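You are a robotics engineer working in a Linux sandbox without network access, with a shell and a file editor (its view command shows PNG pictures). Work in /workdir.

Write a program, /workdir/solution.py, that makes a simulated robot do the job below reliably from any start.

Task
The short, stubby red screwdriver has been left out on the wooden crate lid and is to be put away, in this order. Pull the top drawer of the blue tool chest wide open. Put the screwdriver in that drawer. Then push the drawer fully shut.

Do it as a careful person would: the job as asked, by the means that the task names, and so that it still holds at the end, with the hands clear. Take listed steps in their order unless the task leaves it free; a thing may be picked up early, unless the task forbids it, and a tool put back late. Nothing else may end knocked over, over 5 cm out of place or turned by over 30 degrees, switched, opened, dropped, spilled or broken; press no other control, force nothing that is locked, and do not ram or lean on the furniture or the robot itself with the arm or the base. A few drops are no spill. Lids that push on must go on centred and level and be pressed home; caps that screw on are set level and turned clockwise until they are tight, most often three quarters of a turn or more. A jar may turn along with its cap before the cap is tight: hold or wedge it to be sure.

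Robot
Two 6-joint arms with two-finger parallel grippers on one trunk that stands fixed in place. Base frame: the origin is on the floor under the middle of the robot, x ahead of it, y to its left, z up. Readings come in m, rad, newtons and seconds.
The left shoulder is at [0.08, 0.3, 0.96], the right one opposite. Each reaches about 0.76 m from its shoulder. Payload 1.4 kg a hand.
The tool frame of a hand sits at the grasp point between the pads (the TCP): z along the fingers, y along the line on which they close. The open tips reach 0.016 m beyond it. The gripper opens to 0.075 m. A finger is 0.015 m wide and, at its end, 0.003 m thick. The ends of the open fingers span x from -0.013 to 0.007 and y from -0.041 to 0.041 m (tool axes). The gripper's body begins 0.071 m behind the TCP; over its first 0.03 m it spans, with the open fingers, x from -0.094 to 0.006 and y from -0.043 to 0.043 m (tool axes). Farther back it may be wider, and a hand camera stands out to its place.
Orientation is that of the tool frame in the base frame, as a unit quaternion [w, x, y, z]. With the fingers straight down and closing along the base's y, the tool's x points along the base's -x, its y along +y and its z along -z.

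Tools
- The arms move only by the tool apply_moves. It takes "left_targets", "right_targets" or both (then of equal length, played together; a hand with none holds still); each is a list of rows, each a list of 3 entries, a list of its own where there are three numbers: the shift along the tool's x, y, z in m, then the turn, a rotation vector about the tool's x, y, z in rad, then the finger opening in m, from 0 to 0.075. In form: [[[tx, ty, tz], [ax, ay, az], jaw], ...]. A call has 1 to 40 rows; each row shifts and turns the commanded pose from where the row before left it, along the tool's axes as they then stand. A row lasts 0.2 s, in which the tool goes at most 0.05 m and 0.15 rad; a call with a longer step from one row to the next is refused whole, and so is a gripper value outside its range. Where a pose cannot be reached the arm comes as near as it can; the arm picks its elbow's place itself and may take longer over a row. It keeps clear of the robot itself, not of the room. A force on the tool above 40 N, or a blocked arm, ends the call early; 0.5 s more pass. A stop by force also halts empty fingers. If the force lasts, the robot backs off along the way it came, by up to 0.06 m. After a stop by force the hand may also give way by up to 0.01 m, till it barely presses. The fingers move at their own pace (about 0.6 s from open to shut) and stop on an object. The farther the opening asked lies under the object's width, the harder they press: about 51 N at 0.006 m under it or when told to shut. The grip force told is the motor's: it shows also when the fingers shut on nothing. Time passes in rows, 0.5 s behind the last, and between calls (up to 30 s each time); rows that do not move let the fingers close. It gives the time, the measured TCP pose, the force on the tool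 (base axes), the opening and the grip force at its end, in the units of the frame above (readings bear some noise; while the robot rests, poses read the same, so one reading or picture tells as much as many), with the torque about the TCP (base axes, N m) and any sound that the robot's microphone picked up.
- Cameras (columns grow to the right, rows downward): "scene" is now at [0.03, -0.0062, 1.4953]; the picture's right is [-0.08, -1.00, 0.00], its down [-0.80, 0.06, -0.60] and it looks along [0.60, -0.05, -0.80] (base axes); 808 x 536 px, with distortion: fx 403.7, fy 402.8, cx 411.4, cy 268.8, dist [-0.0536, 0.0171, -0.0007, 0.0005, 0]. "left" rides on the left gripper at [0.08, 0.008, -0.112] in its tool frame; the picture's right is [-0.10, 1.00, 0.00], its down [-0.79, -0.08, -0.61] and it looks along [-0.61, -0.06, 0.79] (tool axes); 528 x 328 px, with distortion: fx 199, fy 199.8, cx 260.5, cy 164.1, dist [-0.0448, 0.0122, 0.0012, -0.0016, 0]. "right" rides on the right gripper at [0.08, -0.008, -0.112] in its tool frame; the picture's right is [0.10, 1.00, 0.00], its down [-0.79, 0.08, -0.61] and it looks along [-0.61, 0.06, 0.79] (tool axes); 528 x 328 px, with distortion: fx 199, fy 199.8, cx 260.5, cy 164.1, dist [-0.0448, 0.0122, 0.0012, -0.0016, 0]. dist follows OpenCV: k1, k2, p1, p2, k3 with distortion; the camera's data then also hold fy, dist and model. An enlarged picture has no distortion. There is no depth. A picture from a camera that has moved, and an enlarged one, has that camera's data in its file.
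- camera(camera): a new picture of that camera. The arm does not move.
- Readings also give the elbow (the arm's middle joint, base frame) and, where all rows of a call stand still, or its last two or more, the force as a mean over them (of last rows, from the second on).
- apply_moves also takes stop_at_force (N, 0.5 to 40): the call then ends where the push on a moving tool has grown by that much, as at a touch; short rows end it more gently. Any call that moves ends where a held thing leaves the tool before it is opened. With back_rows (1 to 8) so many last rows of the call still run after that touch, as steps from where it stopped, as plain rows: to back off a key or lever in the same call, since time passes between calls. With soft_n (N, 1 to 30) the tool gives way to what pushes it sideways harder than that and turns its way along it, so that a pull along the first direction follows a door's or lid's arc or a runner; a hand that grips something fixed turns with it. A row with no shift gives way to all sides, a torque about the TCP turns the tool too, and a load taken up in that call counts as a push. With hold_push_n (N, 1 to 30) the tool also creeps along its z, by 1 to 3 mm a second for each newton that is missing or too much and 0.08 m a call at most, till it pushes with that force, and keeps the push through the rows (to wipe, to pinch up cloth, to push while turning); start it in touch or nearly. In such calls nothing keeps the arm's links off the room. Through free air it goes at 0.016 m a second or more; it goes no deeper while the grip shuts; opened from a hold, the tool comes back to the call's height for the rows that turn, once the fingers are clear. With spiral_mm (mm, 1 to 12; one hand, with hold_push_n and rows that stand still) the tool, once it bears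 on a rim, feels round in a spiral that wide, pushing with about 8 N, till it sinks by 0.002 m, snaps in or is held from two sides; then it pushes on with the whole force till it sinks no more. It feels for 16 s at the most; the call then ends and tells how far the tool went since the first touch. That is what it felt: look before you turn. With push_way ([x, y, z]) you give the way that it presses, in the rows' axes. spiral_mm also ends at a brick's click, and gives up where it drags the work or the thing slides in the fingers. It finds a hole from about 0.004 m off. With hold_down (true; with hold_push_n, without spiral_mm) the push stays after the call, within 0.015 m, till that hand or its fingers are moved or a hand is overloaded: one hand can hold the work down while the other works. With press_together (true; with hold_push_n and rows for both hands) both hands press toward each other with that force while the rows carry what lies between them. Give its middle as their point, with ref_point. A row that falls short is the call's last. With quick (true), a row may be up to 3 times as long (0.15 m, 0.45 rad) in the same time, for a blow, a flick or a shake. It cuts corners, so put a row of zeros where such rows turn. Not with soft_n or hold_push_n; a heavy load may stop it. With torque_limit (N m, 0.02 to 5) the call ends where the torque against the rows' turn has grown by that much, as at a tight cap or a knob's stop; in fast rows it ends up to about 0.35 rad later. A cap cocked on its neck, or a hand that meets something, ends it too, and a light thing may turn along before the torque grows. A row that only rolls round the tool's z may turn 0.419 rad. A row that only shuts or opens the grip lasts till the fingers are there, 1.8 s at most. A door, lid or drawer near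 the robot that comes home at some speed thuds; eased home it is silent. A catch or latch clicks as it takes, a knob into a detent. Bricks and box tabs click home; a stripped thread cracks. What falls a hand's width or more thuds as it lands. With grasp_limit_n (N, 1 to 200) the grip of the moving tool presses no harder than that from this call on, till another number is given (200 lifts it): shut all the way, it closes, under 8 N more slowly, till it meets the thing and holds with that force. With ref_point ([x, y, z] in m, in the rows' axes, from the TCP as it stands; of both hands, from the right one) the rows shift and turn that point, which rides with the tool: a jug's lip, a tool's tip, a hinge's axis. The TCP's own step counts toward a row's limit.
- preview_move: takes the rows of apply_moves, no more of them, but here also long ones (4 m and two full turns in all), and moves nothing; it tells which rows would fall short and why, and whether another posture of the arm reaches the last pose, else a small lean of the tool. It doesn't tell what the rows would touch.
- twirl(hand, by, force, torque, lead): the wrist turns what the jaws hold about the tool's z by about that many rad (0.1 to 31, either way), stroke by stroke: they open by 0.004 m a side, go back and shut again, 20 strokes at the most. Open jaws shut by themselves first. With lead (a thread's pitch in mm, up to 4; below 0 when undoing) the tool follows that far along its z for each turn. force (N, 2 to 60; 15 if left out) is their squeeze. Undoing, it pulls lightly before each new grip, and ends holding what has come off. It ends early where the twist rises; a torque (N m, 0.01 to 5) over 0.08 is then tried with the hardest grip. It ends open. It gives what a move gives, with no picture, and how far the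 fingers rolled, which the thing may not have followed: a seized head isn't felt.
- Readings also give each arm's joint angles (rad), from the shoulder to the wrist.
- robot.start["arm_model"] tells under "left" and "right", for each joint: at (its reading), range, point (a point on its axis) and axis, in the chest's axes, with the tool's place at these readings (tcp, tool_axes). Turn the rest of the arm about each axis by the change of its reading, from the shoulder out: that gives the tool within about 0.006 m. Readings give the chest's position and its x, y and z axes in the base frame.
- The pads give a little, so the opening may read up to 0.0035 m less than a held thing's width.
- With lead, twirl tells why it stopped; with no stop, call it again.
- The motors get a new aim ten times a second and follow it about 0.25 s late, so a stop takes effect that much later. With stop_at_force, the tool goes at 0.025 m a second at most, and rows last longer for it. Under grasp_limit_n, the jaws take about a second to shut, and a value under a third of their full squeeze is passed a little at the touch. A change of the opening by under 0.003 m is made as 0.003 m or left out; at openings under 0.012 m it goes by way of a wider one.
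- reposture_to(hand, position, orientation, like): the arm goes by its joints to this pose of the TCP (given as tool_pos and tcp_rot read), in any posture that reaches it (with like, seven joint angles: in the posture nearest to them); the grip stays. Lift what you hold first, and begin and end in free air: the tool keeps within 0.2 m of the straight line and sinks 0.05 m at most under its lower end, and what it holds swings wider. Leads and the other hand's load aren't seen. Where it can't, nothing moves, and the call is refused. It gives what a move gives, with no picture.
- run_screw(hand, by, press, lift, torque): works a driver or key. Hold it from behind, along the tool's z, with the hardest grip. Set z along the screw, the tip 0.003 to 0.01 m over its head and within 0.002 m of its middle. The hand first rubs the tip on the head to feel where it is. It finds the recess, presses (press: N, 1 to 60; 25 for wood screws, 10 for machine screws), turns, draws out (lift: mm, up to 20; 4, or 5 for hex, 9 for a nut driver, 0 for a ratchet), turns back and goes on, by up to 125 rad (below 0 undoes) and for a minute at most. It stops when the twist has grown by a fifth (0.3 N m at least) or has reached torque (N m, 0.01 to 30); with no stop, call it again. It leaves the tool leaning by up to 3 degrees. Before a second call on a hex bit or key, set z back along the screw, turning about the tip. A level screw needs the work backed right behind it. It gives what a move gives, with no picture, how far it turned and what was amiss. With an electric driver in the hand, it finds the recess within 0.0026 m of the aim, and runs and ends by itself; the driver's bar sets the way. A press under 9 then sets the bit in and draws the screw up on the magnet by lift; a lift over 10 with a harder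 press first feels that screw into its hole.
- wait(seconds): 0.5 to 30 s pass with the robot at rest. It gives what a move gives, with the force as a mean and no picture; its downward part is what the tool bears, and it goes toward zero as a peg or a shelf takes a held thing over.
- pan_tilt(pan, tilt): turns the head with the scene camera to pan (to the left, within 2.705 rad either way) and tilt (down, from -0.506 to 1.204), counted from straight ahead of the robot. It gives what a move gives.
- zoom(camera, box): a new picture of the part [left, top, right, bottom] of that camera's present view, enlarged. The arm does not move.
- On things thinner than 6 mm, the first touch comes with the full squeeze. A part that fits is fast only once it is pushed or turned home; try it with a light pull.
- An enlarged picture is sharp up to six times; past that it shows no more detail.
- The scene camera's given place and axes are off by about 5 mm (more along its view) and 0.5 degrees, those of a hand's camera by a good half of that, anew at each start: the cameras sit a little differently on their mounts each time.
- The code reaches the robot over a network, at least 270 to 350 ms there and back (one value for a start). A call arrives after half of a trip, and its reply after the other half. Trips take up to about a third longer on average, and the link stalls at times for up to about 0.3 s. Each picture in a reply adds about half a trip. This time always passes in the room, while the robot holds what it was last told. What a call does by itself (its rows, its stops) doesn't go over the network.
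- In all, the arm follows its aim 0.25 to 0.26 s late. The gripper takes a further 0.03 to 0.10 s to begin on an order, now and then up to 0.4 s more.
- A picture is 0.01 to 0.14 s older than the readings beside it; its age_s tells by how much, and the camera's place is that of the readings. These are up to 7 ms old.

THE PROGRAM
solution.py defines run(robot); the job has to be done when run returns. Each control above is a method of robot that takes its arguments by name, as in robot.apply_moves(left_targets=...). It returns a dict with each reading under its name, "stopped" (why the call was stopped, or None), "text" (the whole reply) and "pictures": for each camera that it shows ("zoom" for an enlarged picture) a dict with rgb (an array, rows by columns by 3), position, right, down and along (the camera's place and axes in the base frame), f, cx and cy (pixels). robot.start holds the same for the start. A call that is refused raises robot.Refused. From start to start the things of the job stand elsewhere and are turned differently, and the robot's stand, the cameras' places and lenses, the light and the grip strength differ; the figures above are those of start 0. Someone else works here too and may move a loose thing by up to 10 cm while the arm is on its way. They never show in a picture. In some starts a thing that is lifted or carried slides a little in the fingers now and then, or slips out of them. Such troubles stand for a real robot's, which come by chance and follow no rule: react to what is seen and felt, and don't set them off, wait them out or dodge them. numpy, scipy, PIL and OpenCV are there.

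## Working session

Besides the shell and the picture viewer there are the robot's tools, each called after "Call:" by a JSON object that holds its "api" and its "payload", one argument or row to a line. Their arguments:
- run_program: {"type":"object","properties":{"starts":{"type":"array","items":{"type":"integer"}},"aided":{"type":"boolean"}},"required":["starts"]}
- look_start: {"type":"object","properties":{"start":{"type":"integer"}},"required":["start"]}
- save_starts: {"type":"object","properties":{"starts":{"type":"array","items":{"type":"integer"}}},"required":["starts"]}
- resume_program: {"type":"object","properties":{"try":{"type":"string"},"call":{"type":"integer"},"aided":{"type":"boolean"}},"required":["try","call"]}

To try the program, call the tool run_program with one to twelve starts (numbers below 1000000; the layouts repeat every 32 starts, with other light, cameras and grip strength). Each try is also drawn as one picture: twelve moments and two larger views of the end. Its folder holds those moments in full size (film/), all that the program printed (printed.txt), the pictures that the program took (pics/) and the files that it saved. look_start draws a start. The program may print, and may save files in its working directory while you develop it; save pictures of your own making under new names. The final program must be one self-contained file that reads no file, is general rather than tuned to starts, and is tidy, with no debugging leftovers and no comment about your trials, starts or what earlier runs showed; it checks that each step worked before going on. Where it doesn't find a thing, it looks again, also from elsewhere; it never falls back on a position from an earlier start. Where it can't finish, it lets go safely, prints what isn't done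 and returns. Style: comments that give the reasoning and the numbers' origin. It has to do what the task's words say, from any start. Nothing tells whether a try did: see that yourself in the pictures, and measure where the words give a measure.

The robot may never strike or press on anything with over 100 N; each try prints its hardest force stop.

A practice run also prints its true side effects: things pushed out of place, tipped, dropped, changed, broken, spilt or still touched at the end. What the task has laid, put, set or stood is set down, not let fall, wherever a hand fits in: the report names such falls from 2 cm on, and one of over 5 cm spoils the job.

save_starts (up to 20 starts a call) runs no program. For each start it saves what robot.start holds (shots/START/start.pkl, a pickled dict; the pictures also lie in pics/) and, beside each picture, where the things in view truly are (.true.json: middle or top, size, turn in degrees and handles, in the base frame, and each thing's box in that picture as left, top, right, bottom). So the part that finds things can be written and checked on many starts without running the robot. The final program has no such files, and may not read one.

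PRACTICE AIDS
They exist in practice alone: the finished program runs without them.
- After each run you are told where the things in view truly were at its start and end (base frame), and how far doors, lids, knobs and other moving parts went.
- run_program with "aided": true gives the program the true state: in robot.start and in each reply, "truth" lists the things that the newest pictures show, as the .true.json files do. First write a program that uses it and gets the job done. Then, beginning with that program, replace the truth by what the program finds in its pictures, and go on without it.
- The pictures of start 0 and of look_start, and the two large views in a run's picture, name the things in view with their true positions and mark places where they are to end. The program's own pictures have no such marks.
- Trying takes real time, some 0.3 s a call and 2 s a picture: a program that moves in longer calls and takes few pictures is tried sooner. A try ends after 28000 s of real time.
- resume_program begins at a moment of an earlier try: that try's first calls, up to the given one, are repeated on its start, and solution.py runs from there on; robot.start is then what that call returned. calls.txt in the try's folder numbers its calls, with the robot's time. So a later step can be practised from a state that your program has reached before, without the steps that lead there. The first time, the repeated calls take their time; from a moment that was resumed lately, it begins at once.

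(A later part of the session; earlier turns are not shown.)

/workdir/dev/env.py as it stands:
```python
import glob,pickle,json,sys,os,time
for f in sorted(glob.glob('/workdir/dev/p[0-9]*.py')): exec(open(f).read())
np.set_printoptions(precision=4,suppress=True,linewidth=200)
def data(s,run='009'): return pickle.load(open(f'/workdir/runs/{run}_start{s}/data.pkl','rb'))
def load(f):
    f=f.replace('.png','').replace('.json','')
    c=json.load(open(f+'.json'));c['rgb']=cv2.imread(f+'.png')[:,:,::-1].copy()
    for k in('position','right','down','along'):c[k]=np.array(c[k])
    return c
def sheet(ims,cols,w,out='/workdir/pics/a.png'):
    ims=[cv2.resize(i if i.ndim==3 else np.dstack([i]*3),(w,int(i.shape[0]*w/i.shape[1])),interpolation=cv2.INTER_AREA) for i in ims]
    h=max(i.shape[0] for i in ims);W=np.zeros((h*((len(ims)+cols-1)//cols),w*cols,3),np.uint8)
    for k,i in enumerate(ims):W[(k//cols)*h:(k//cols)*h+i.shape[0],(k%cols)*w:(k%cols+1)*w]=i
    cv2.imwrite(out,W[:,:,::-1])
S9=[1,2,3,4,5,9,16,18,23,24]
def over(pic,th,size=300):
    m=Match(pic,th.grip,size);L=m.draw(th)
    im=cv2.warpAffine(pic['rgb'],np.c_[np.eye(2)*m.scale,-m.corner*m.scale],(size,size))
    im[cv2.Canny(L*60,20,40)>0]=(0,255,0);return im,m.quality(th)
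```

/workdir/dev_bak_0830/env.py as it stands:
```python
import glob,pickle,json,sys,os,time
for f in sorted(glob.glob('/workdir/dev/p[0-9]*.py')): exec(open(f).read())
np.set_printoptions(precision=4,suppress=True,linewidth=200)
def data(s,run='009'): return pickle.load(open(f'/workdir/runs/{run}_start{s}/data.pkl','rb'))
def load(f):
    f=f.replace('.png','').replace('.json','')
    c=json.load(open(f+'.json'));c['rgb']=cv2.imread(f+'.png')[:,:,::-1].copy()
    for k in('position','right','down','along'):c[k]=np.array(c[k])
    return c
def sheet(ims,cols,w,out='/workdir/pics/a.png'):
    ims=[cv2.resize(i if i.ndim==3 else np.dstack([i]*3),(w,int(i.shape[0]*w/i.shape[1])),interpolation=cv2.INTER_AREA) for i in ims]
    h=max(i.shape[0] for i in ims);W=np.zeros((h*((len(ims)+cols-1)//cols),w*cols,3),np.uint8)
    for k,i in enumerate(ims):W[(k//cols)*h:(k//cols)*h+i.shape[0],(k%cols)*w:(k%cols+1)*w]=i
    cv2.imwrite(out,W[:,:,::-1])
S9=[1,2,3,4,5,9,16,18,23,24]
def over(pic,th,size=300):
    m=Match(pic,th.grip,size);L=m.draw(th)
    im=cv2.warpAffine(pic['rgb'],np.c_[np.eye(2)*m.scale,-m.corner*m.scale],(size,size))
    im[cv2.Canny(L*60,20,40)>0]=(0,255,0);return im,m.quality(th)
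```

```bash
cd /workdir; cat dev/p70_job.py
```

```text
# ---------------------------------------------------------------- the job

class Unfinished(Exception):
    """A step can't be done; the message says why."""


class Job:
    """The right hand works the drawer and holds it while the left one fetches."""

    def __init__(self, robot):
        self.robot = robot
        self.left, self.right = Arm(robot, "left"), Arm(robot, "right")
        self.chest = None
        self.chest_view = None  # how the head saw the chest, and where its shut pull showed
        self.shut_at = None     # the right TCP on the pull of the shut drawer
        self.grasp = None       # by which the screwdriver was last taken
        self.missed = []        # the tool axes of grasps that didn't catch it
        self.sag = 0.0          # how far the outstretched left hand hangs below its readings
        self.to_do = ["open the drawer", "put the screwdriver in", "shut the drawer"]

    # ---- looking

    def picture(self, camera, pan=None, tilt=None):
        if pan is not None:
            self.robot.pan_tilt(pan=pan, tilt=tilt)
        return self.robot.camera(camera=camera)["pictures"][camera]

    def enlarged(self, camera, pic, place, radius):
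        """A new picture of what lies within a radius of a place that `pic` shows."""
        size = np.array(pic["rgb"].shape[1::-1])
        across_view = 2 * radius * pic["f"] / max((place - pic["position"]) @ pic["along"], 0.05)
        half = size / 2 * np.clip(across_view / size[1], 1 / 6, 1)  # sharp up to six times
        middle = np.clip(project(pic, place), half, size - half)
        box = np.r_[middle - half, middle + half].round().astype(int).tolist()
        return self.robot.zoom(camera=camera, box=box)["pictures"]["zoom"]

    def park(self, arm, heading, floor=0.0):
        """Fold an arm in, toward a heading and low enough for the head to see past it."""
        shoulder = np.array([*arm.kinematics.base[:2], 0.95])
        arm.travel(shoulder + 0.34 * level(heading), aim(heading, np.radians(45)), floor)

    def see_chest(self, parked, pan, tilt):
        self.park(self.right, parked)
        pic = self.picture("scene", pan, tilt)
        rough = spot_chest(pic)
        return rough and measure_chest(self.enlarged("scene", pic, rough.pull, 0.27), rough)

    def find_chest(self):
        for view in ((0, -0.3, 0.7), (-0.3, -0.5, 0.6), (-0.3, 0.1, 0.6)):
            chest = self.see_chest(*view)
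            note("chest", chest and chest.pull, chest and chest.heading)  # DBG
            if chest and abs(chest.pull[2] - PULL_HEIGHT) < 0.035:
                self.chest_view = view, chest.pull
                self.chest = Chest(np.array([*chest.pull[:2], PULL_HEIGHT]), chest.heading)
                return
        raise Unfinished("the tool chest's top drawer was not found")

    def views_of_lid(self):
        """Pictures of the lid, one at a time: the head's, with the left arm out of its
        way on either side, and then the left hand's from above."""
        arm = self.left
        for parked, floor, pan in ((1.05, OVER_LID, 0.55), (-0.1, OVER_RIM, 0.8)):
            self.park(arm, parked, floor)
            yield "scene", self.picture("scene", pan, 0.85)
        for heading in (0.1, 0.6):
            over = np.array([*arm.kinematics.base[:2], 1.0]) + 0.5 * level(heading)
            arm.travel(over, aim(heading, np.radians(65)), OVER_RIM)
            yield "left", self.picture("left")

    def find_screwdriver(self):
        lid = np.array([*self.left.kinematics.base[:2], PANEL + AXIS_HEIGHT])
        for camera, pic in self.views_of_lid():
            for spot in red_spots(pic, lid, 0.85)[:5]:  # a little more than the arm's reach
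                close = self.enlarged(camera, pic, spot, 0.09)
                thing = fit_screwdriver(close, spot, [lying(a) for a in ALL_WAYS], LYING)
                keep("find", close, thing)  # DBG
                note("found", camera, thing and thing.grip, thing and np.degrees(thing.heading), "r", thing and np.linalg.norm(thing.grip - lid))  # DBG
                if thing:
                    return thing
        raise Unfinished("the screwdriver was not found on the lid")

    def see_close(self, expected, radius, freedom=FREE):
        """The screwdriver near its expected pose as the left hand's camera sees it, or None.

        Here its size in the picture gives the range, so this pose is relative to the hand
        and free of the errors in the arm's readings.
        """
        close = self.enlarged("left", self.picture("left"), expected.grip, 0.05 + radius)
        attitudes = [turn(UP, a) @ expected.axes for a in (0, -0.4, 0.4)]
        thing = fit_screwdriver(close, expected.grip, attitudes, freedom)
        keep("hand", close, thing)  # DBG
        note("hand sees", thing and thing.grip, thing and np.round((thing.grip - expected.grip) * 1000, 1), thing and np.round(np.degrees([thing.heading, np.arcsin(thing.axes[2, 0])])), thing and Match(close, thing.grip, 300).quality(thing))  # DBG
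        return thing if thing and np.linalg.norm(thing.grip - expected.grip) < radius else None

    # ---- the drawer

    def drawn_out(self):
        return (self.shut_at - self.right.p) @ self.chest.inward

    def has_pull(self):
        return self.right.jaw == 0 and 0.018 < self.right.gap < 0.036  # the strip is 26 mm high

    def pinch_pull(self, out):
        """Take the pull of the drawer that stands about this far out."""
        arm, inward = self.right, self.chest.inward
        p, R = plan_pinch(arm.kinematics, self.chest)
        note("pinch", p, R[:, 2])  # DBG
        face = p + (FACE_BEHIND - 0.02 - out) * inward  # the tips reach 2 cm past the TCP
        arm.set_jaws(0.06)
        arm.travel(face - min(0.08, TRAVEL + 0.04 - out) * inward, R)
        arm.play([(face - 0.04 * inward, R)], step=0.01)
        arm.step_to(face - 0.025 * inward)
        arm.feel_along(inward, face)
        arm.shift(-0.004 * inward)  # so that the tips don't scrape the paint
        arm.set_jaws(0)
        note("pinched", arm.p, arm.gap)  # DBG
        return self.has_pull()

    def let_go_of_pull(self):
        """Open the right hand and back off, as far as the arm can fold."""
        arm = self.right
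        arm.set_jaws(0.06)
        room = TRAVEL + 0.04 - (self.chest.pull - arm.p) @ self.chest.inward
        arm.shift(-np.clip(room, 0.04, 0.07) * self.chest.inward, step=0.01)

    def slide_drawer(self, out):
        """Move the pinched drawer to its stop, which is about this far out."""
        arm = self.right
        way = self.chest.inward * (1 if out < TRAVEL / 2 else -1)
        stop = self.shut_at - out * self.chest.inward
        for short in (0.05, 0.015):  # the runners take 5 to 15 N
            if self.has_pull() and (stop - arm.p) @ way > short:
                arm.shift(((stop - arm.p) @ way - short) * way, step=0.015)
        if self.has_pull():
            arm.feel_along(way, stop)
        note("drawer", self.drawn_out(), arm.gap)  # DBG

    def open_drawer(self):
        out = 0
        for _ in range(4):
            if self.pinch_pull(out):
                if self.shut_at is None:
                    self.shut_at = self.right.p
                self.slide_drawer(TRAVEL)
                if self.has_pull() and self.drawn_out() > TRAVEL - 0.02:
                    self.right.shift(0.004 * self.chest.inward)  # ease off the stop
                    return
                out = max(self.drawn_out(), 0)
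            self.let_go_of_pull()
            if self.shut_at is None:
                self.find_chest()
        raise Unfinished("the drawer could not be pulled open")

    def shut_drawer(self):
        """Push the drawer home, let go, and see that it stays there. From the same view
        as at first, the shut pull shows within 2 mm of the same place."""
        view, shut_pull = self.chest_view
        out = self.drawn_out()
        for _ in range(3):
            if self.has_pull() or self.pinch_pull(out):
                self.slide_drawer(0)
            out = self.drawn_out()
            self.let_go_of_pull()
            seen = self.see_chest(*view)
            note("shut check", out, seen and (seen.pull - shut_pull) * 1000)  # DBG
            if seen:
                out = (shut_pull - seen.pull) @ self.chest.inward
            if out < 0.004:
                return
        raise Unfinished("the drawer could not be pushed fully shut")

    # ---- the screwdriver

    def hover_over(self, thing, plan):
        """Bring the hand to the start of a grasp or stroke. Gives the screwdriver as seen
        from there, or None if it isn't where it was expected."""
        arm = self.left
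        arm.jaw = plan.gap
        far = np.linalg.norm(plan.hover - arm.p) > 0.08
        arm.travel(plan.hover, plan.R, OVER_LID if far else PANEL + BATTEN + 0.01)
        return self.see_close(thing, 0.05)

    def draw_nearer(self, thing):
        """One stroke, which brings the screwdriver some 25 mm toward the shoulder."""
        arm = self.left
        # The head's view may be 2 cm off, so it is the hand's that tells what is in reach.
        inward = unit((arm.kinematics.base - thing.grip) * [1, 1, 0])
        nearer = Screwdriver(thing.grip + 0.025 * inward, thing.axes)
        stroke = plan_stroke(arm.kinematics, thing) or plan_stroke(arm.kinematics, nearer)
        if stroke:
            thing = self.hover_over(thing, stroke)
            if thing is None:
                return
            stroke = plan_stroke(arm.kinematics, thing)
        if stroke is None:
            raise Unfinished("the screwdriver lies out of reach")
        arm.play([(stroke.touch + 0.03 * UP + 0.015 * stroke.back, stroke.R)], step=0.01)
        arm.step_to(stroke.touch + 0.02 * UP + 0.005 * stroke.back)
        arm.step_to(stroke.touch + 0.01 * UP)
        touched = arm.feel_down(stroke.touch)
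        note("stroke touch", touched, np.round((arm.p - stroke.touch) * 1000, 1))  # DBG
        if touched:
            arm.shift(STROKE * stroke.way, step=0.004)
        arm.shift(0.07 * UP, step=0.01)

    def close_on(self, thing, grasp):
        """Lower the open fingers round the screwdriver till they touch the lid, and shut
        them. Gives its pose in the tool frame if they have it."""
        arm, self.grasp = self.left, grasp
        note("grasp", np.degrees(grasp.choice[:4]), grasp.choice[4], grasp.touch)  # DBG
        arm.jaw = grasp.gap
        above = grasp.touch + 0.010 * grasp.back
        arm.play([(grasp.hover, grasp.R), (above + 0.025 * grasp.back, grasp.R)], step=0.01)
        for back in (0.012, 0):
            arm.step_to(above + back * grasp.back)
        touched = arm.feel_down(grasp.touch)
        note("touch", touched, np.round((arm.p - grasp.touch) * 1000, 1))  # DBG
        seen = self.see_close(thing, 0.02)
        if not (touched and seen):
            return None
        wanted = Grasp(seen, *grasp.choice)
        missing = wanted.touch - arm.p
        note("missing", np.round(missing * 1000, 1))  # DBG
        self.sag = np.clip(wanted.surface - PANEL, 0, 0.02)
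        if missing[2] < -0.03:  # a finger stands on something taller than a batten
            return None
        if np.linalg.norm(missing[:2]) > 0.006:
            arm.shift(missing * [1, 1, 0], step=0.004)  # the tips slide the rest of the way
            note("slid", np.round((wanted.touch - arm.p) * 1000, 1))  # DBG
        # Upright fingers shut just clear of the lid. Tilted ones have to follow it down as
        # they shut, and so has one that stands on a batten.
        rise = grasp.p[2] - grasp.touch[2] + missing[2] * (missing[2] < -0.008)
        if rise > 0.002:
            arm.rise(rise)
        elif rise < -0.002:
            arm.shift((rise - CREEP) * UP)
        arm.set_jaws(0)
        note("shut on", arm.gap, grasp.width)  # DBG
        # Caught 30 degrees askew between the pads' edges, it is up to 14 mm wider.
        if arm.holding() and -0.008 < arm.gap - grasp.width < 0.016:
            return seen.relative_to(arm.p, arm.R).between_pads()
        return None

    def pick_up(self, thing, grasp):
        """Lift the screwdriver and give its pose in the hand, or None if it isn't there."""
        arm = self.left
        held = self.close_on(thing, grasp)
        if held is None:
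            self.missed.append(grasp.R)
            arm.play([(arm.p, grasp.R)])  # takes off the push before the fingers open
            arm.set_jaws(grasp.gap)
        arm.play([(arm.p + 0.008 * UP, grasp.R), (grasp.hover, grasp.R)], step=0.01)
        return held and self.see_in_hand(held)

    def reach_for(self, thing):
        """One attempt at the screwdriver: gives its pose in the hand, or None. The grasp is
        planned anew from the hand's own view, till the hand already stands before it."""
        arm = self.left
        grasp = plan_grasp(arm.kinematics, thing, self.missed)
        for _ in range(3):
            if grasp is None or len(self.missed) > 1:  # too far, or something is in the way
                self.missed = []
                self.draw_nearer(thing)
                return None
            note("grasp", np.degrees(grasp.choice[:4]), grasp.choice[4], grasp.touch)  # DBG
            thing = self.hover_over(thing, grasp)
            if thing is None:
                return None
            grasp = plan_grasp(arm.kinematics, thing, self.missed, arm.R)
            if (grasp and np.linalg.norm(grasp.hover - arm.p) < 0.035
                    and angle_between(grasp.R, arm.R) < 0.3):
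                return self.pick_up(thing, grasp)
        return None

    def see_in_hand(self, expected):
        """The screwdriver's pose in the tool frame, or None if the fingers are empty."""
        arm = self.left
        if not arm.holding():
            return None
        seen = self.see_close(expected.carried_to(arm.p, arm.R), 0.02, HELD)
        held = seen.relative_to(arm.p, arm.R).between_pads() if seen else expected
        note("held", held.grip, held.axes[:, 0])  # DBG
        arm.load = held.rings().reshape(-1, 3)
        return held

    def set_down(self, p, R, back):
        """From some way `back`, lower the screwdriver till it touches near this tool pose,
        let go and return. It stays in the hand if nothing is felt, or if that comes so
        early that it can only be the rim."""
        arm = self.left
        start, above = arm.command, p + 0.010 * UP
        arm.play([(above + 0.05 * back, R)], step=0.01)
        for distance in (0.03, 0.015, 0):
            arm.step_to(above + distance * back)
        touched = arm.feel_down(p)
        note("floor", touched, np.round((arm.p - p) * 1000, 1))  # DBG
        if touched and arm.p[2] - p[2] < 0.025:
            arm.shift(3 * CREEP * UP)  # takes off the push, but doesn't lift
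            arm.set_jaws(min(arm.gap + RELEASE - 0.033, WIDE))
        arm.play([(above, R), start], step=0.01)

    def stow(self, held):
        """Carry the screwdriver over and lay it in the drawer, unless it slips out before."""
        arm, margin = self.left, 0.0
        for _ in range(6):
            landing, merit = plan_stow(arm.kinematics, held, self.chest, self.drawn_out(), margin)
            note("stow", merit, landing.p, landing.R[:, 2], "fall", landing.fall, "room", arm.kinematics.inverse(landing.p, landing.R)[1], arm.kinematics.inverse(landing.p + ENTRY * landing.back, landing.R)[1])  # DBG
            if merit < -0.02:
                raise Unfinished("the drawer's floor is out of reach")
            p = landing.p + self.sag * UP
            arrived = arm.travel(p + ENTRY * landing.back, landing.R, OVER_RIM)
            before, held = held, self.see_in_hand(held)
            # If it has slid in the fingers, it needs a new plan.
            if arrived and held and np.abs(held.rings() - before.rings()).max() < 0.012:
                self.set_down(p, landing.R, landing.back)
                margin += 0.01
            if not arm.holding():
                return
        raise Unfinished("the screwdriver could not be set down in the drawer")

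    def shows_in_drawer(self, pic):
        middle = self.chest.pull + (0.2 - self.drawn_out()) * self.chest.inward
        middle[2] = DRAWER_FLOOR + AXIS_HEIGHT
        for spot in red_spots(pic, middle, 0.4):
            x, y, _ = (spot - middle) @ self.chest.axes
            note("red near drawer", spot)  # DBG
            if abs(x) < 0.18 and abs(y) < INSIDE_HALF_WIDTH + 0.01:
                return True
        return False

    def lies_in_drawer(self):
        """Whether the left hand, from where it is, or else the head sees the screwdriver
        on the open drawer's floor. The left arm ends clear of the drawer."""
        if self.left.jaw == 0:
            self.left.set_jaws(WIDE)
        by_hand = self.picture("left")
        self.park(self.left, 0.5, OVER_RIM)
        return (self.shows_in_drawer(by_hand)
                or self.shows_in_drawer(self.picture("scene", -0.15, 0.9)))

    def put_in(self):
        for _ in range(16):
            held = self.reach_for(self.find_screwdriver())
            if held:
                self.stow(held)
                if self.lies_in_drawer():
                    return
        raise Unfinished("the screwdriver could not be picked up and carried over")

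    def work(self):
        self.park(self.left, 1.05, OVER_LID)
        self.find_chest()
        for step in (self.open_drawer, self.put_in, self.shut_drawer):
            step()
            self.to_do.pop(0)

    def let_go(self):
        """Free both hands. A screwdriver still held goes back to where it was taken."""
        if self.right.jaw == 0:
            self.let_go_of_pull()
        if self.left.holding():
            self.left.travel(self.grasp.hover, self.grasp.R, OVER_RIM)
            self.set_down(self.grasp.p, self.grasp.R, self.grasp.back)
        self.park(self.left, 0.5, OVER_RIM)


def run(robot):
    job = Job(robot)
    try:
        job.work()
        print("The screwdriver is in the top drawer, and the drawer is shut.")
    except (Unfinished, robot.Refused) as trouble:
        print(f"Not done: {', '.join(job.to_do)} ({trouble}).")
        with suppress(robot.Refused):
            job.let_go()
```

```bash
cd /workdir; ls runs | tail -20; ls runs/019_start32; grep -n "stow\|floor\|held" runs/019_start32/log.txt | head -30; cat dev/p65_dbg.py; cat dev/lg.sh
```

```text
017_start19
017_start27
018_start0
018_start13
018_start14
018_start17
018_start27
018_start6
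019_start29
019_start30
019_start31
019_start32
019_start36
019_start38
019_start41
019_start44
019_start45
019_start48
019_start53
019_start58
calls.txt
film
film.png
log.txt
pics
printed.txt
solution.py
v037_find.pkl
v037_find.png
v040_hand.pkl
v040_hand.png
v052_hand.pkl
v052_hand.png
v058_hand.pkl
v058_hand.png
v065_find.pkl
v065_find.png
v068_hand.pkl
v068_hand.png
v080_hand.pkl
v080_hand.png
v089_find.pkl
v089_find.png
v092_hand.pkl
v092_hand.png
v104_hand.pkl
v104_hand.png
v110_hand.pkl
v110_hand.png
v114_hand.pkl
v114_hand.png
v128_hand.pkl
v128_hand.png
v143_hand.pkl
v143_hand.png
60:held [-0.     -0.      0.0136] [-0.985   0.024   0.1711]
61:stow 0.0029 [ 0.5916 -0.1298  0.8816] [ 0.4843 -0.5213 -0.7026] fall 0.0036 room 0.0600 0.2822
62:    l t91 p [0.6438 0.3887 0.9542] lag [-101.1 -465.8   59.5] F [0.3 0.7 1.6] gap 0.0000 stopped in row 5 (left hand): the held thing left the tool; the commanded pose is now the measured one  
112:held [ 0.     -0.0002  0.0113] [ 0.99   -0.0859  0.1115]
113:stow 0.0051 [ 0.6186 -0.1574  0.8823] [ 0.4334 -0.65   -0.6242] fall 0.0065 room 0.0600 0.1635
116:held [-0.0009 -0.      0.0104] [ 0.9933 -0.0188  0.1143]
125:floor True [ 13.  -10.3  72.1]
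127:stow -0.0007 [ 0.6249 -0.1604  0.8825] [ 0.4773 -0.647  -0.5947] fall 0.0077 room 0.0600 0.1919
130:held [-0.0011 -0.      0.01  ] [ 0.9916 -0.0186  0.1277]
139:floor True [ 9.3 -7.5 39.4]
141:stow -0.0073 [ 0.5496 -0.197   0.8822] [ 0.5329 -0.5873 -0.6092] fall 0.0078 room 0.1476 0.5598
145:held [-0.0009 -0.      0.01  ] [ 0.9951 -0.0337  0.0929]
154:floor True [ 0.5 -3.4 15.9]


LOG = []  # DBG
def note(*a):  # DBG
    LOG.append(" ".join(np.array2string(np.asarray(x), precision=4, suppress_small=True, max_line_width=200) if isinstance(x, (np.ndarray, tuple, list)) else (f"{x:.4f}" if isinstance(x, float) else str(x)) for x in a))  # DBG
    open("log.txt", "a").write(LOG[-1] + "\n")  # DBG
def trace(arm, goal, reply):  # DBG
    note("   ", arm.hand[0], "t%.0f" % reply["t"], "p", arm.p, "lag", np.round((goal - arm.p) * 1000, 1), "F", arm.force, "gap", arm.gap, (reply["stopped"] or "")[:150], "REACH " + reply["text"][reply["text"].index("out of reach"):][:200] if "out of reach" in reply["text"] else "", "SOUND " + str(reply.get("sound")) if reply.get("sound") else "")  # DBG
def keep(name, pic, thing=None):  # DBG
    im = pic["rgb"].copy()  # DBG
    if thing is not None:  # DBG
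        for ring in project(pic, thing.rings()):  # DBG
            cv2.polylines(im, [np.round(ring).astype(np.int32)], True, (0, 255, 0))  # DBG
    cv2.imwrite(f"v{len(LOG):03d}_{name}.png", im[:, :, ::-1])  # DBG
    import pickle  # DBG
    pickle.dump(pic, open(f"v{len(LOG):03d}_{name}.pkl", "wb"))  # DBG
#!/bin/bash
# notes and unusual stops only
for d in "$@"; do echo "== $d"; grep -v -E '^ +[lr] t.*gap [0-9.]+ *$' $d/log.txt | grep -v -E 'rough chest|as much as was asked' | sed 's/  */ /g' | cut -c1-${W:-230}; done
```

```bash
cd /workdir; grep -h "^ *stow\|^ *floor\| stow \| floor " runs/019_*/log.txt runs/01[5678]_*/log.txt | cut -c1-220 | head -80; cat dev/t35.py
```

```text
stow 0.0180 [ 0.5662 -0.1282  0.8773] [ 0.3191 -0.6444 -0.695 ] fall 0.0047 room 0.0715 0.1950
floor True [ 4.2 -1.9  2.4]
stow 0.0182 [ 0.6134 -0.0642  0.8814] [ 0.5333 -0.4201 -0.7342] fall 0.0071 room 0.2000 0.3579
floor True [ 1.7 -2.2  6.9]
stow 0.0280 [ 0.533  -0.0203  0.8822] [ 0.3963 -0.297  -0.8687] fall 0.0025 room 0.4043 0.2006
floor True [ 2.6 -2.  -6.8]
stow 0.0029 [ 0.5916 -0.1298  0.8816] [ 0.4843 -0.5213 -0.7026] fall 0.0036 room 0.0600 0.2822
stow 0.0051 [ 0.6186 -0.1574  0.8823] [ 0.4334 -0.65   -0.6242] fall 0.0065 room 0.0600 0.1635
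floor True [ 13.  -10.3  72.1]
stow -0.0007 [ 0.6249 -0.1604  0.8825] [ 0.4773 -0.647  -0.5947] fall 0.0077 room 0.0600 0.1919
floor True [ 9.3 -7.5 39.4]
stow -0.0073 [ 0.5496 -0.197   0.8822] [ 0.5329 -0.5873 -0.6092] fall 0.0078 room 0.1476 0.5598
floor True [ 0.5 -3.4 15.9]
stow 0.0112 [ 0.5891 -0.0942  0.8818] [ 0.7015 -0.2205 -0.6777] fall 0.0036 room 0.0978 0.2810
floor True [ 2.1 -2.7  2. ]
stow 0.0076 [ 0.6158 -0.1457  0.8822] [ 0.5776 -0.5007 -0.6447] fall 0.0048 room 0.0600 0.3900
floor True [ 3.8 -5.9 14.7]
stow 0.0156 [ 0.5663 -0.0409  0.8795] [ 0.4663 -0.2809 -0.8388] fall 0.0088 room 0.2883 0.2000
stow 0.0188 [ 0.6157 -0.0094  0.8799] [ 0.4373 -0.3714 -0.8191] fall 0.0142 room 0.2318 0.2002
stow 0.0176 [0.586  0.0018 0.8797] [ 0.5019 -0.2317 -0.8333] fall 0.0141 room 0.2870 0.2000
floor True [ 3.2 -2.1 -5.1]
stow 0.0107 [ 0.5947 -0.088   0.8818] [ 0.702  -0.2002 -0.6834] fall 0.0071 room 0.0600 0.2304
stow 0.0103 [ 0.5939 -0.0872  0.8819] [ 0.7073 -0.2173 -0.6727] fall 0.0074 room 0.1168 0.3095
floor True [ 3.9 -2.1 -5.3]
stow 0.0153 [ 0.5387 -0.1697  0.8732] [ 0.1589 -0.8204 -0.5492] fall 0.0012 room 0.0600 0.2557
stow 0.0150 [ 0.5741 -0.1349  0.8906] [ 0.5356 -0.5685 -0.6245] fall 0.0140 room 0.2003 0.4939
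floor True [  4.2  -6.2 -13.5]
stow 0.0095 [ 0.5813 -0.0955  0.8889] [ 0.6493 -0.2683 -0.7116] fall 0.0034 room 0.0600 0.1815
floor True [ 2.8 -1.7  5.9]
stow 0.0272 [ 0.645  -0.058   0.8822] [ 0.7784 -0.02   -0.6275] fall 0.0086 room 0.2000 0.3854
floor True [ 4.9 -4.3 -1.4]
stow 0.0280 [ 0.5319 -0.1486  0.8783] [ 0.3646 -0.6026 -0.7099] fall 0.0069 room 0.2000 0.3364
floor True [ 1.9 -0.9  4.2]
stow 0.0263 [ 0.5784 -0.0867  0.8865] [ 0.3758 -0.5614 -0.7373] fall 0.0075 room 0.1429 0.1902
floor True [ 6.1 -4.7 -0.4]
stow 0.0280 [ 0.5272 -0.1465  0.8761] [ 0.3832 -0.6015 -0.7009] fall 0.0006 room 0.2001 0.3491
floor True [ 0.  -1.2  6.6]
floor True [ 7.8 -0.7 18.4]
floor True [ 3.4 -0.5  3. ]
floor True [9.1 0.4 3.6]
floor True [6.5 1.  4.7]
floor True [-0.3 -0.9  6.3]
floor True [6.5 2.3 4.4]
floor True [ 5.8  1.  -4.8]
floor True [ 3.5  0.7 -7.1]
exec(open('/workdir/dev/env.py').read())
note=lambda *a:0
st=pickle.load(open('/workdir/shots/0/start.pkl','rb'))
K=Kinematics(st,'left')
th=Screwdriver(np.array([.6,.4,.8165]),lying(0))
for x,y in ((.798,-.36),(.798,-.26)):
  for flip in (0,180):
    row=[]
    for lean in (-20,-10,0,10,20,25,30,35,40,45):
        g=Grasp(th,*np.radians([flip,0,lean,0]),0)
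        held=th.relative_to(g.p+.002*UP,g.R).between_pads()
        L,m=plan_stow(K,held,Chest(np.array([x,y,.912]),0),.375,0)
        row.append('%3d:%5.1f'%(lean,m*1000))
    print(x,y,flip,' '.join(row),flush=True)
```

```bash
cd /workdir; sed -n 108,165p runs/019_start32/log.txt | cut -c1-260; echo; grep -n -A22 "^stow" runs/019_start38/log.txt | cut -c1-220; sed -n 105,160p runs/019_start32/calls.txt | cut -c1-160
```

```text
    l t169 p [0.6559 0.423  0.8287] lag [  4.2  -1.1 -18.7] F [-9.2 -1.5  4.5] gap 0.0334   
shut on 0.0334 0.0330
    l t172 p [0.6281 0.4191 0.8699] lag [ 5.1  1.6 13.2] F [ 9.3  1.6 -0.6] gap 0.0334   
hand sees [0.6306 0.4191 0.8586] [-1.5  1.3 -1.6] [92. -8.] 0.8190
held [ 0.     -0.0002  0.0113] [ 0.99   -0.0859  0.1115]
stow 0.0051 [ 0.6186 -0.1574  0.8823] [ 0.4334 -0.65   -0.6242] fall 0.0065 room 0.0600 0.1635
    l t183 p [ 0.5688 -0.0848  1.001 ] lag [ 5.  -5.5  9.1] F [ 2.7 -2.4  0.4] gap 0.0311   
hand sees [ 0.5715 -0.0902  0.992 ] [-2.   1.6 -1.4] [26. -1.] 0.7771
held [-0.0009 -0.      0.0104] [ 0.9933 -0.0188  0.1143]
    l t187 p [ 0.5966 -0.1303  0.9303] lag [ 7.1 -4.7  5.5] F [-7.9  7.  -1.6] gap 0.0311   
    l t188 p [ 0.6105 -0.1441  0.9164] lag [ 6.2 -4.6  8. ] F [-13.1   9.9  -2.9] gap 0.0311   
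    l t190 p [ 0.6144 -0.1506  0.9072] lag [ 5.9 -4.7  7.2] F [-11.6   9.1  -1.4] gap 0.0311   
    l t191 p [ 0.6214 -0.1585  0.9067] lag [ 3.1 -3.6 -5.9] F [-13.4  11.3   5.1] gap 0.0310   
    l t192 p [ 0.6171 -0.1549  0.876 ] lag [ 7.4 -7.2 21.8] F [ 0.3 -0.2 -3.9] gap 0.0311   
    l t193 p [ 0.6206 -0.1586  0.8808] lag [ 3.9 -3.5 14. ] F [-0.3  1.2 -3.5] gap 0.0311   
    l t194 p [ 0.6262 -0.1633  0.9158] lag [ -1.7   1.2 -24. ] F [-0.5  0.3  2.6] gap 0.0310   
    l t195 p [ 0.6316 -0.1677  0.9558] lag [ -7.1   5.6 -67. ] F [-4.5  3.6  5.8] gap 0.0310   
floor True [ 13.  -10.3  72.1]
    l t199 p [ 0.5704 -0.0918  0.9936] lag [ 3.4  1.5 16.5] F [ 2.  -2.4 -0.4] gap 0.0311   
stow -0.0007 [ 0.6249 -0.1604  0.8825] [ 0.4773 -0.647  -0.5947] fall 0.0077 room 0.0600 0.1919
    l t202 p [ 0.57   -0.0905  0.9872] lag [ 5.2 -2.5 21.1] F [ 1.1  0.9 -0.9] gap 0.0311   
hand sees [ 0.5726 -0.0958  0.9786] [-1.1  1.8 -1.9] [26. -1.] 0.7682
held [-0.0011 -0.      0.01  ] [ 0.9916 -0.0186  0.1277]
    l t206 p [ 0.6024 -0.1326  0.9318] lag [ 5.9 -5.3  3.6] F [-13.   12.1  -2.4] gap 0.0310   
    l t208 p [ 0.6153 -0.1472  0.9177] lag [ 5.5 -5.   4.6] F [-12.6   9.9  -2.3] gap 0.0310   
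    l t209 p [ 0.6198 -0.1546  0.9034] lag [ 5.7 -4.1  7.6] F [-12.4  10.9  -2.6] gap 0.0310   
    l t210 p [ 0.6266 -0.161   0.8978] lag [ 3.9 -3.4  3.7] F [0.6 1.2 0.3] gap 0.0310   
    l t211 p [ 0.6247 -0.1603  0.8783] lag [ 5.8 -4.1 20.2] F [-5.1  4.4  2.2] gap 0.0310   
    l t212 p [ 0.6294 -0.1639  0.8969] lag [ 1.1 -0.5 -1.4] F [-0.9  1.3  2.4] gap 0.0310   
    l t213 p [ 0.6312 -0.1656  0.9139] lag [ -0.7   1.2 -21.4] F [-4.   3.8  1.9] gap 0.0310   
    l t214 p [ 0.6342 -0.1679  0.9233] lag [ -3.7   3.5 -33.8] F [-6.4  5.4  3.2] gap 0.0310   
floor True [ 9.3 -7.5 39.4]
    l t218 p [ 0.5722 -0.0928  0.9924] lag [ 3.  -0.2 15.9] F [ 7.3 -5.3 -0.9] gap 0.0310   
stow -0.0073 [ 0.5496 -0.197   0.8822] [ 0.5329 -0.5873 -0.6092] fall 0.0078 room 0.1476 0.5598
    l t229 p [ 0.4933 -0.1024  1.0356] lag [  1.1 -33.6 -26.6] F [ 0.5  1.2 -1.3] gap 0.0310   
    l t233 p [ 0.4913 -0.1316  1.0073] lag [ 3.1 -4.4  1.7] F [ 1.1 -0.6  1.8] gap 0.0310   
hand sees [ 0.4975 -0.1374  1.0018] [ 0.1 -0.6  0.5] [-138.   -9.] 0.8083
held [-0.0009 -0.      0.01  ] [ 0.9951 -0.0337  0.0929]
    l t237 p [ 0.5287 -0.1702  0.9336] lag [ 2.5 -6.5  1.8] F [-7.   5.7 -1.4] gap 0.0310   
    l t238 p [ 0.5376 -0.1855  0.9189] lag [ 3.5 -5.7  1.6] F [-8.8  7.6 -1.7] gap 0.0310   
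    l t240 p [ 0.5446 -0.1921  0.9061] lag [ 3.  -4.5  1.7] F [-11.6   9.5  -1.5] gap 0.0310   
    l t241 p [ 0.5499 -0.1978  0.8996] lag [ 2.8 -3.7 -4.3] F [-9.5  9.   0.5] gap 0.0310   
    l t242 p [ 0.5501 -0.1979  0.8996] lag [ 2.6 -3.6 -7.3] F [-0.6  1.7  1.7] gap 0.0310   
    l t243 p [ 0.5501 -0.1987  0.8988] lag [ 2.6 -2.8 -9.5] F [-12.8  10.6   0.5] gap 0.0310   
    l t244 p [ 0.5502 -0.199   0.8991] lag [  2.5  -2.5 -12.8] F [-2.8  2.9  3.2] gap 0.0310   
    l t245 p [ 0.5501 -0.2004  0.8995] lag [  2.6  -1.1 -16.2] F [10.9 -7.9  4. ] gap 0.0310   
floor True [ 0.5 -3.4 15.9]
    l t246 p [ 0.5497 -0.1994  0.8982] lag [ 3.  -2.1 -5.9] F [-9.   8.9  0. ] gap 0.0310   
    l t248 p [ 0.5499 -0.1995  0.8984] lag [ 2.8 -2.  -6.1] F [-5.4  5.6  0.5] gap 0.0420   
    l t252 p [ 0.4938 -0.1377  1.0025] lag [0.6 1.7 6.5] F [ 7.  -6.1  1.5] gap 0.0420   
    l t260 p [0.3585 0.4635 0.9521] lag [-0.3 -0.3 -2.1] F [-1.2 -1.4  0.7] gap 0.0420   
red near drawer [ 0.5724 -0.2451  0.8685]
    r t266 p [ 0.7626 -0.4074  0.9094] lag [-1.4  1.5  7.2] F [-14.5   3.5   0.8] gap 0.0274   
    r t267 p [ 0.8005 -0.4083  0.9102] lag [-3.1  2.2  6.4] F [-9.   0.4 -0.3] gap 0.0274   
    r t268 p [ 0.8041 -0.4082  0.9101] lag [-3.7  2.1  6.5] F [-11.5   1.6   1.3] gap 0.0272   
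    r t269 p [ 0.8072 -0.4081  0.9104] lag [-3.8  2.   6.2] F [-6.6  1.5 -0.7] gap 0.0272   
    r t270 p [ 0.81   -0.4088  0.9103] lag [-3.6  2.7  6.3] F [-13.5   3.5   0.5] gap 0.0271   
    r t271 p [ 0.8126 -0.4073  0.9109] lag [-3.2  1.1  5.7] F [-0.5  0.5 -0.6] gap 0.0270 stopped in row 1 (right hand): the force on the tool changed by as much as was asked; the commanded pose now lies on the row's line, as far along as t  

62:stow 0.0076 [ 0.6158 -0.1457  0.8822] [ 0.5776 -0.5007 -0.6447] fall 0.0048 room 0.0600 0.3900
63-    l t105 p [0.6063 0.0859 1.0005] lag [ -49.9 -180.1    9.5] F [ 5.8 -1.1  2. ] gap 0.0347   
64-    l t109 p [ 0.5519 -0.0926  1.012 ] lag [ 4.5 -1.6 -2. ] F [0.5 0.  0.5] gap 0.0347   
65-hand sees [ 0.5623 -0.099   1.0039] [ 1.9 -0.8  1. ] [-130.    2.] 0.7480
66-held [ 0.0024 -0.0005  0.0144] [-0.9916  0.1296 -0.0013]
67-    l t113 p [ 0.5874 -0.127   0.9329] lag [ 8.6 -1.5  1.9] F [-7.   7.2 -1.6] gap 0.0347   
68-    l t115 p [ 0.6049 -0.1384  0.9228] lag [ 7.6  1.5 -3.1] F [-0.5 -1.2 -1.3] gap 0.0347   
69-    l t116 p [ 0.6072 -0.1399  0.9014] lag [10.2  0.9  0.5] F [-8.4  6.7 -1.1] gap 0.0347   
70-    l t117 p [ 0.6194 -0.1513  0.9144] lag [  6.5   6.5 -21.7] F [-5.3  4.   2.2] gap 0.0347   
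71-    l t118 p [ 0.6166 -0.1485  0.9013] lag [  9.3   3.7 -11.6] F [ 1.6 -1.9  1. ] gap 0.0347   
72-    l t120 p [ 0.6162 -0.1486  0.8971] lag [  9.7   3.8 -10.4] F [-2.6  2.7 -0.9] gap 0.0347 stopped in row 1 (left hand): the force on the tool passed its limit at 40 N (the readings are from after the stop); the com
73-    l t121 p [ 0.6172 -0.1495  0.8967] lag [-1.   0.9 -2.6] F [-4.8  4.4  1. ] gap 0.0347   
74-    l t122 p [ 0.6178 -0.1504  0.8972] lag [-1.6  1.8 -6.1] F [ 4.5 -3.8  1.5] gap 0.0347   
75-    l t123 p [ 0.6181 -0.1505  0.8967] lag [-1.9  1.9 -8.6] F [-1.4  0.9  2.1] gap 0.0347   
76-    l t124 p [ 0.6196 -0.1516  0.8969] lag [ -3.4   3.  -11.8] F [ 3.8 -5.5  1.1] gap 0.0347   
77-floor True [ 3.8 -5.9 14.7]
78-    l t125 p [ 0.618  -0.1498  0.8969] lag [-1.8  1.2 -2.8] F [-4.4  2.4  0.8] gap 0.0347   
79-    l t127 p [ 0.6192 -0.151   0.9014] lag [-3.   2.4 -7.3] F [-2.3  1.4  0.5] gap 0.0456   
80-    l t131 p [ 0.5602 -0.0957  1.0036] lag [-3.8  1.5  6.4] F [ 8.8 -8.6  1.4] gap 0.0456   
81-    l t139 p [0.3601 0.4629 0.9463] lag [-1.7  0.   3.7] F [0.5 0.7 4.3] gap 0.0456   
82-red near drawer [ 0.6617 -0.171   0.8685]
83-    r t145 p [ 0.762  -0.4495  0.9019] lag [-3.7  1.3  8.7] F [-11.7   1.8   2.6] gap 0.0260   
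84-    r t146 p [ 0.7997 -0.4498  0.9026] lag [-6.8  1.4  8. ] F [-13.2   2.2   2.4] gap 0.0260   
105 165.8 s zoom
106 167.2 s apply_moves
107 169.2 s apply_moves
108 171.9 s apply_moves
109 172.2 s camera
110 172.6 s zoom
111 182.9 s apply_moves
112 183.2 s camera
113 183.6 s zoom
114 186.9 s apply_moves
115 188.3 s apply_moves
116 189.5 s apply_moves
117 190.7 s apply_moves
118 191.7 s apply_moves
119 192.8 s apply_moves
120 193.8 s apply_moves
121 194.8 s apply_moves
122 198.8 s apply_moves
123 202.1 s apply_moves
124 202.4 s camera
125 202.9 s zoom
126 206.2 s apply_moves
127 207.7 s apply_moves
128 208.9 s apply_moves
129 210.2 s apply_moves
130 211.2 s apply_moves
131 212.2 s apply_moves
132 213.1 s apply_moves
133 214.3 s apply_moves
134 218.3 s apply_moves
135 228.9 s apply_moves
136 232.9 s apply_moves
137 233.2 s camera
138 233.6 s zoom
139 236.9 s apply_moves
140 238.3 s apply_moves
141 239.5 s apply_moves
142 240.7 s apply_moves
143 241.8 s apply_moves
144 242.9 s apply_moves
145 243.9 s apply_moves
146 244.9 s apply_moves
147 245.9 s apply_moves
148 247.5 s apply_moves
149 251.5 s apply_moves
150 251.8 s camera
151 260.4 s apply_moves
152 265.6 s apply_moves
153 267.0 s apply_moves
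154 268.1 s apply_moves
155 269.1 s apply_moves
156 270.1 s apply_moves
157 271.4 s apply_moves
158 272.6 s apply_moves
159 274.5 s apply_moves
160 276.9 s apply_moves
```

View /workdir/runs/019_start32/film.png

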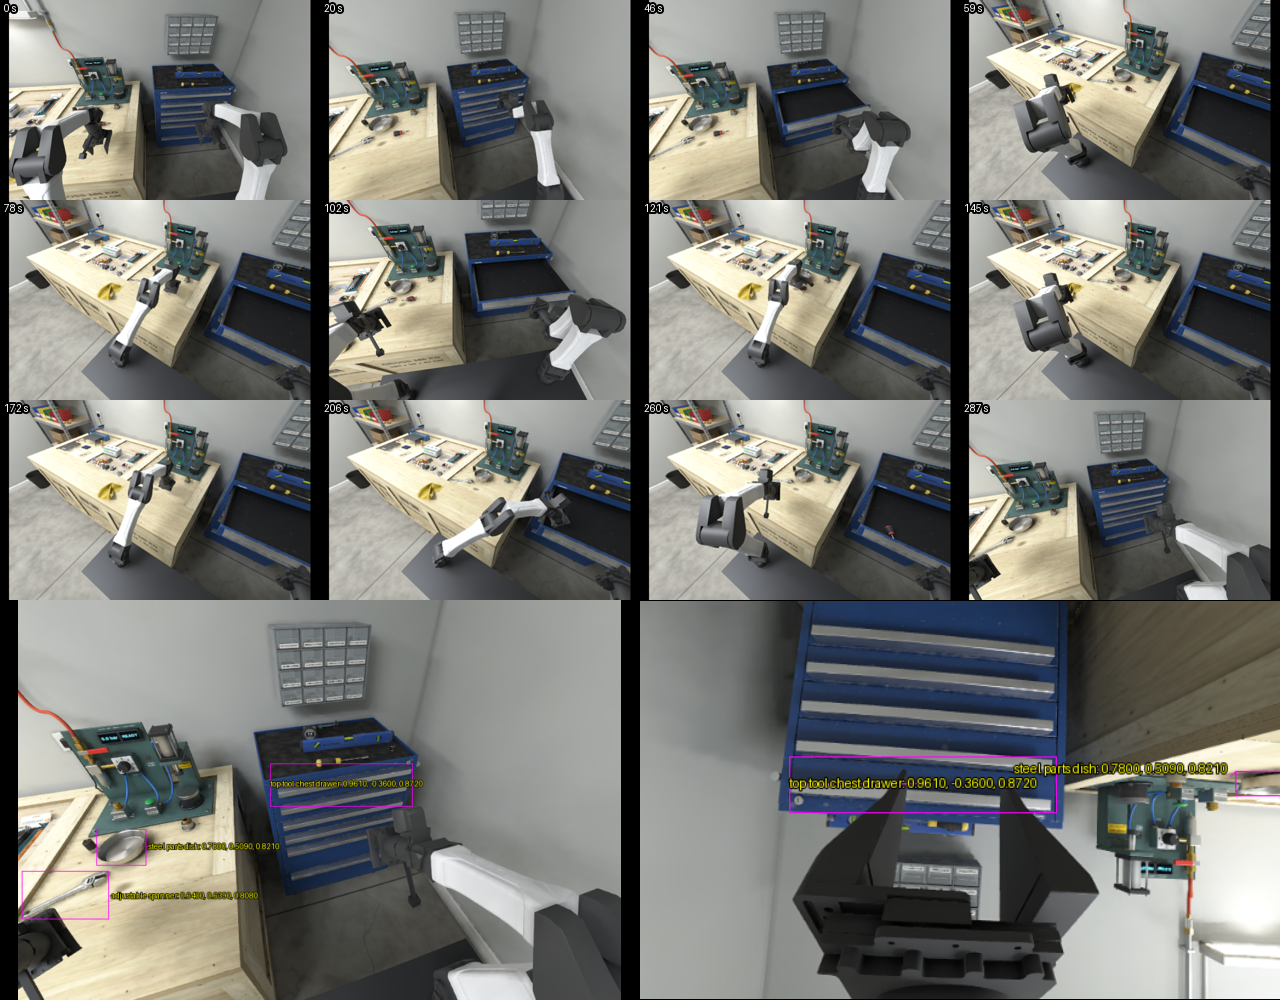

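```bash
cd /workdir; cat dev/env.py dev/p20_shape.py; python3 - <<'E'
import json,glob,pickle,numpy as np
for s in range(32):
    f=glob.glob(f'/workdir/shots/{s}/pics/*scene*.true.json')
    if not f: continue
    t=json.load(open(f[0]))
    if s==0: print(json.dumps(t)[:1500])
    th=t if isinstance(t,list) else t.get('things',t)
    for x in th:
        if 'drawer' in x['name'] and 'top' in x['name']: print(s,{k:x[k] for k in x if k in('middle','turn','turn_deg','handles')})
E
```

```text
import glob,pickle,json,sys,os,time
for f in sorted(glob.glob('/workdir/dev/p[0-9]*.py')): exec(open(f).read())
np.set_printoptions(precision=4,suppress=True,linewidth=200)
def data(s,run='009'): return pickle.load(open(f'/workdir/runs/{run}_start{s}/data.pkl','rb'))
def load(f):
    f=f.replace('.png','').replace('.json','')
    c=json.load(open(f+'.json'));c['rgb']=cv2.imread(f+'.png')[:,:,::-1].copy()
    for k in('position','right','down','along'):c[k]=np.array(c[k])
    return c
def sheet(ims,cols,w,out='/workdir/pics/a.png'):
    ims=[cv2.resize(i if i.ndim==3 else np.dstack([i]*3),(w,int(i.shape[0]*w/i.shape[1])),interpolation=cv2.INTER_AREA) for i in ims]
    h=max(i.shape[0] for i in ims);W=np.zeros((h*((len(ims)+cols-1)//cols),w*cols,3),np.uint8)
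    for k,i in enumerate(ims):W[(k//cols)*h:(k//cols)*h+i.shape[0],(k%cols)*w:(k%cols+1)*w]=i
    cv2.imwrite(out,W[:,:,::-1])
S9=[1,2,3,4,5,9,16,18,23,24]
def over(pic,th,size=300):
    m=Match(pic,th.grip,size);L=m.draw(th)
    im=cv2.warpAffine(pic['rgb'],np.c_[np.eye(2)*m.scale,-m.corner*m.scale],(size,size))
    im[cv2.Canny(L*60,20,40)>0]=(0,255,0);return im,m.quality(th)


def hand_outline(gap):
    """Points on the hand's outline in the tool frame, at most 1 cm apart.

    The fingers' ends, the body and the camera's place are from the data sheet; the
    rest is measured on enlarged side views of the hand.
    """
    edges = []
    # x, z and thickness at the corners of a finger, which is a three-cornered plate
    corners = [(0.007, -0.066, 0.025), (0.007, -0.045, 0.025), (0.007, 0.016, 0.003),
               (-0.010, 0.016, 0.003), (-0.060, -0.037, 0.020), (-0.097, -0.048, 0.025),
               (-0.097, -0.066, 0.025)]
    for s in (-1, 1):
        edges.append([(x, s * (gap / 2 + thick), z) for x, z, thick in corners])
    for z in (-0.066, -0.090):  # the slide that carries the fingers
        edges.append([(0.006, -0.045, z), (0.006, 0.045, z), (-0.097, 0.045, z),
                      (-0.097, -0.045, z), (0.006, -0.045, z)])
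    ring = np.linspace(0, 2 * np.pi, 9)
    for z, r in ((-0.11, 0.032), (-0.13, 0.032), (-0.15, 0.045), (-0.18, 0.06), (-0.22, 0.06)):
        edges.append([(-0.044 + r * np.cos(a), r * np.sin(a), z) for a in ring])  # motor, wrist
    for y in (-0.018, 0.018):  # the camera and its stalk
        edges.append([(0.0, y / 2, -0.120), (0.070, y, -0.120), (0.085, y, -0.107),
                      (0.100, y, -0.122), (0.085, y, -0.137)])
    points = []
    for edge in edges:
        edge = np.array(edge)
        for a, b in zip(edge[:-1], edge[1:]):
            points.append(np.linspace(a, b, int(np.linalg.norm(b - a) / 0.01) + 2))
    return np.vstack(points)


def finger_tips(gap):
    """The outer corners of the fingers' ends in the tool frame."""
    return np.array([(x, y, 0.016) for x in (-0.010, 0.007)
                     for y in (-gap / 2 - 0.003, gap / 2 + 0.003)])


def lowest(points, p, R):
    """The height of the lowest of these tool-frame points with the tool at a pose."""
    return p[2] + (points @ R[2]).min()


def across(heading, lean, tilt):
    """Tool axes for jaws that close across a rod lying along the heading.

    From fingers straight down, `lean` swings them toward the heading (the camera
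    then sinks) and `tilt` rolls the hand about the rod.
    """
    return turn(level(heading), tilt) @ aim(heading, np.pi / 2 - lean)
{"time_s": 0.0, "things": [{"name": "top tool chest drawer", "centre": [0.961, -0.36, 0.872], "handles": [[0.798, -0.36, 0.912]], "moves": "slides", "axis": [-1.0, 0.0, 0.0], "now": 0.0, "shut_open": [0.0, 0.375], "box": [397, 124, 656, 168]}, {"name": "stubby screwdriver", "centre": [0.67, 0.364, 0.816], "size": [0.095, 0.036, 0.033], "yaw": -82.0, "tilt": 0, "foot_top_z": [0.8, 0.833], "handles": [[0.666, 0.39, 0.816]], "box": [200, 225, 245, 241]}, {"name": "adjustable spanner", "centre": [0.64, 0.639, 0.808], "size": [0.208, 0.056, 0.015], "yaw": -65.0, "tilt": 0, "foot_top_z": [0.8, 0.815], "handles": [[0.625, 0.673, 0.805]], "box": [107, 230, 148, 253]}, {"name": "steel parts dish", "centre": [0.78, 0.509, 0.821], "size": [0.15, 0.146, 0.042], "yaw": -90.0, "tilt": 0, "foot_top_z": [0.8, 0.842]}]}
0 {'handles': [[0.798, -0.36, 0.912]]}
1 {'handles': [[0.798, -0.21, 0.912]]}
2 {'handles': [[0.798, -0.26, 0.912]]}
3 {'handles': [[0.798, -0.26, 0.912]]}
4 {'handles': [[0.798, -0.36, 0.912]]}
5 {'handles': [[0.798, -0.26, 0.912]]}
6 {'handles': [[0.798, -0.36, 0.912]]}
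7 {'handles': [[0.748, -0.21, 0.912]]}
8 {'handles': [[0.748, -0.26, 0.912]]}
9 {'handles': [[0.798, -0.21, 0.912]]}
10 {'handles': [[0.798, -0.26, 0.912]]}
11 {'handles': [[0.798, -0.26, 0.912]]}
12 {'handles': [[0.798, -0.36, 0.912]]}
13 {'handles': [[0.798, -0.26, 0.912]]}
14 {'handles': [[0.798, -0.26, 0.912]]}
15 {'handles': [[0.798, -0.21, 0.912]]}
16 {'handles': [[0.798, -0.36, 0.912]]}
17 {'handles': [[0.798, -0.21, 0.912]]}
18 {'handles': [[0.798, -0.26, 0.912]]}
19 {'handles': [[0.798, -0.21, 0.912]]}
20 {'handles': [[0.798, -0.26, 0.912]]}
21 {'handles': [[0.798, -0.21, 0.912]]}
22 {'handles': [[0.798, -0.26, 0.912]]}
23 {'handles': [[0.698, -0.26, 0.912]]}
24 {'handles': [[0.748, -0.21, 0.912]]}
25 {'handles': [[0.748, -0.26, 0.912]]}
26 {'handles': [[0.748, -0.26, 0.912]]}
27 {'handles': [[0.798, -0.26, 0.912]]}
28 {'handles': [[0.798, -0.26, 0.912]]}
29 {'handles': [[0.798, -0.26, 0.912]]}
30 {'handles': [[0.798, -0.26, 0.912]]}
31 {'handles': [[0.748, -0.26, 0.912]]}
```

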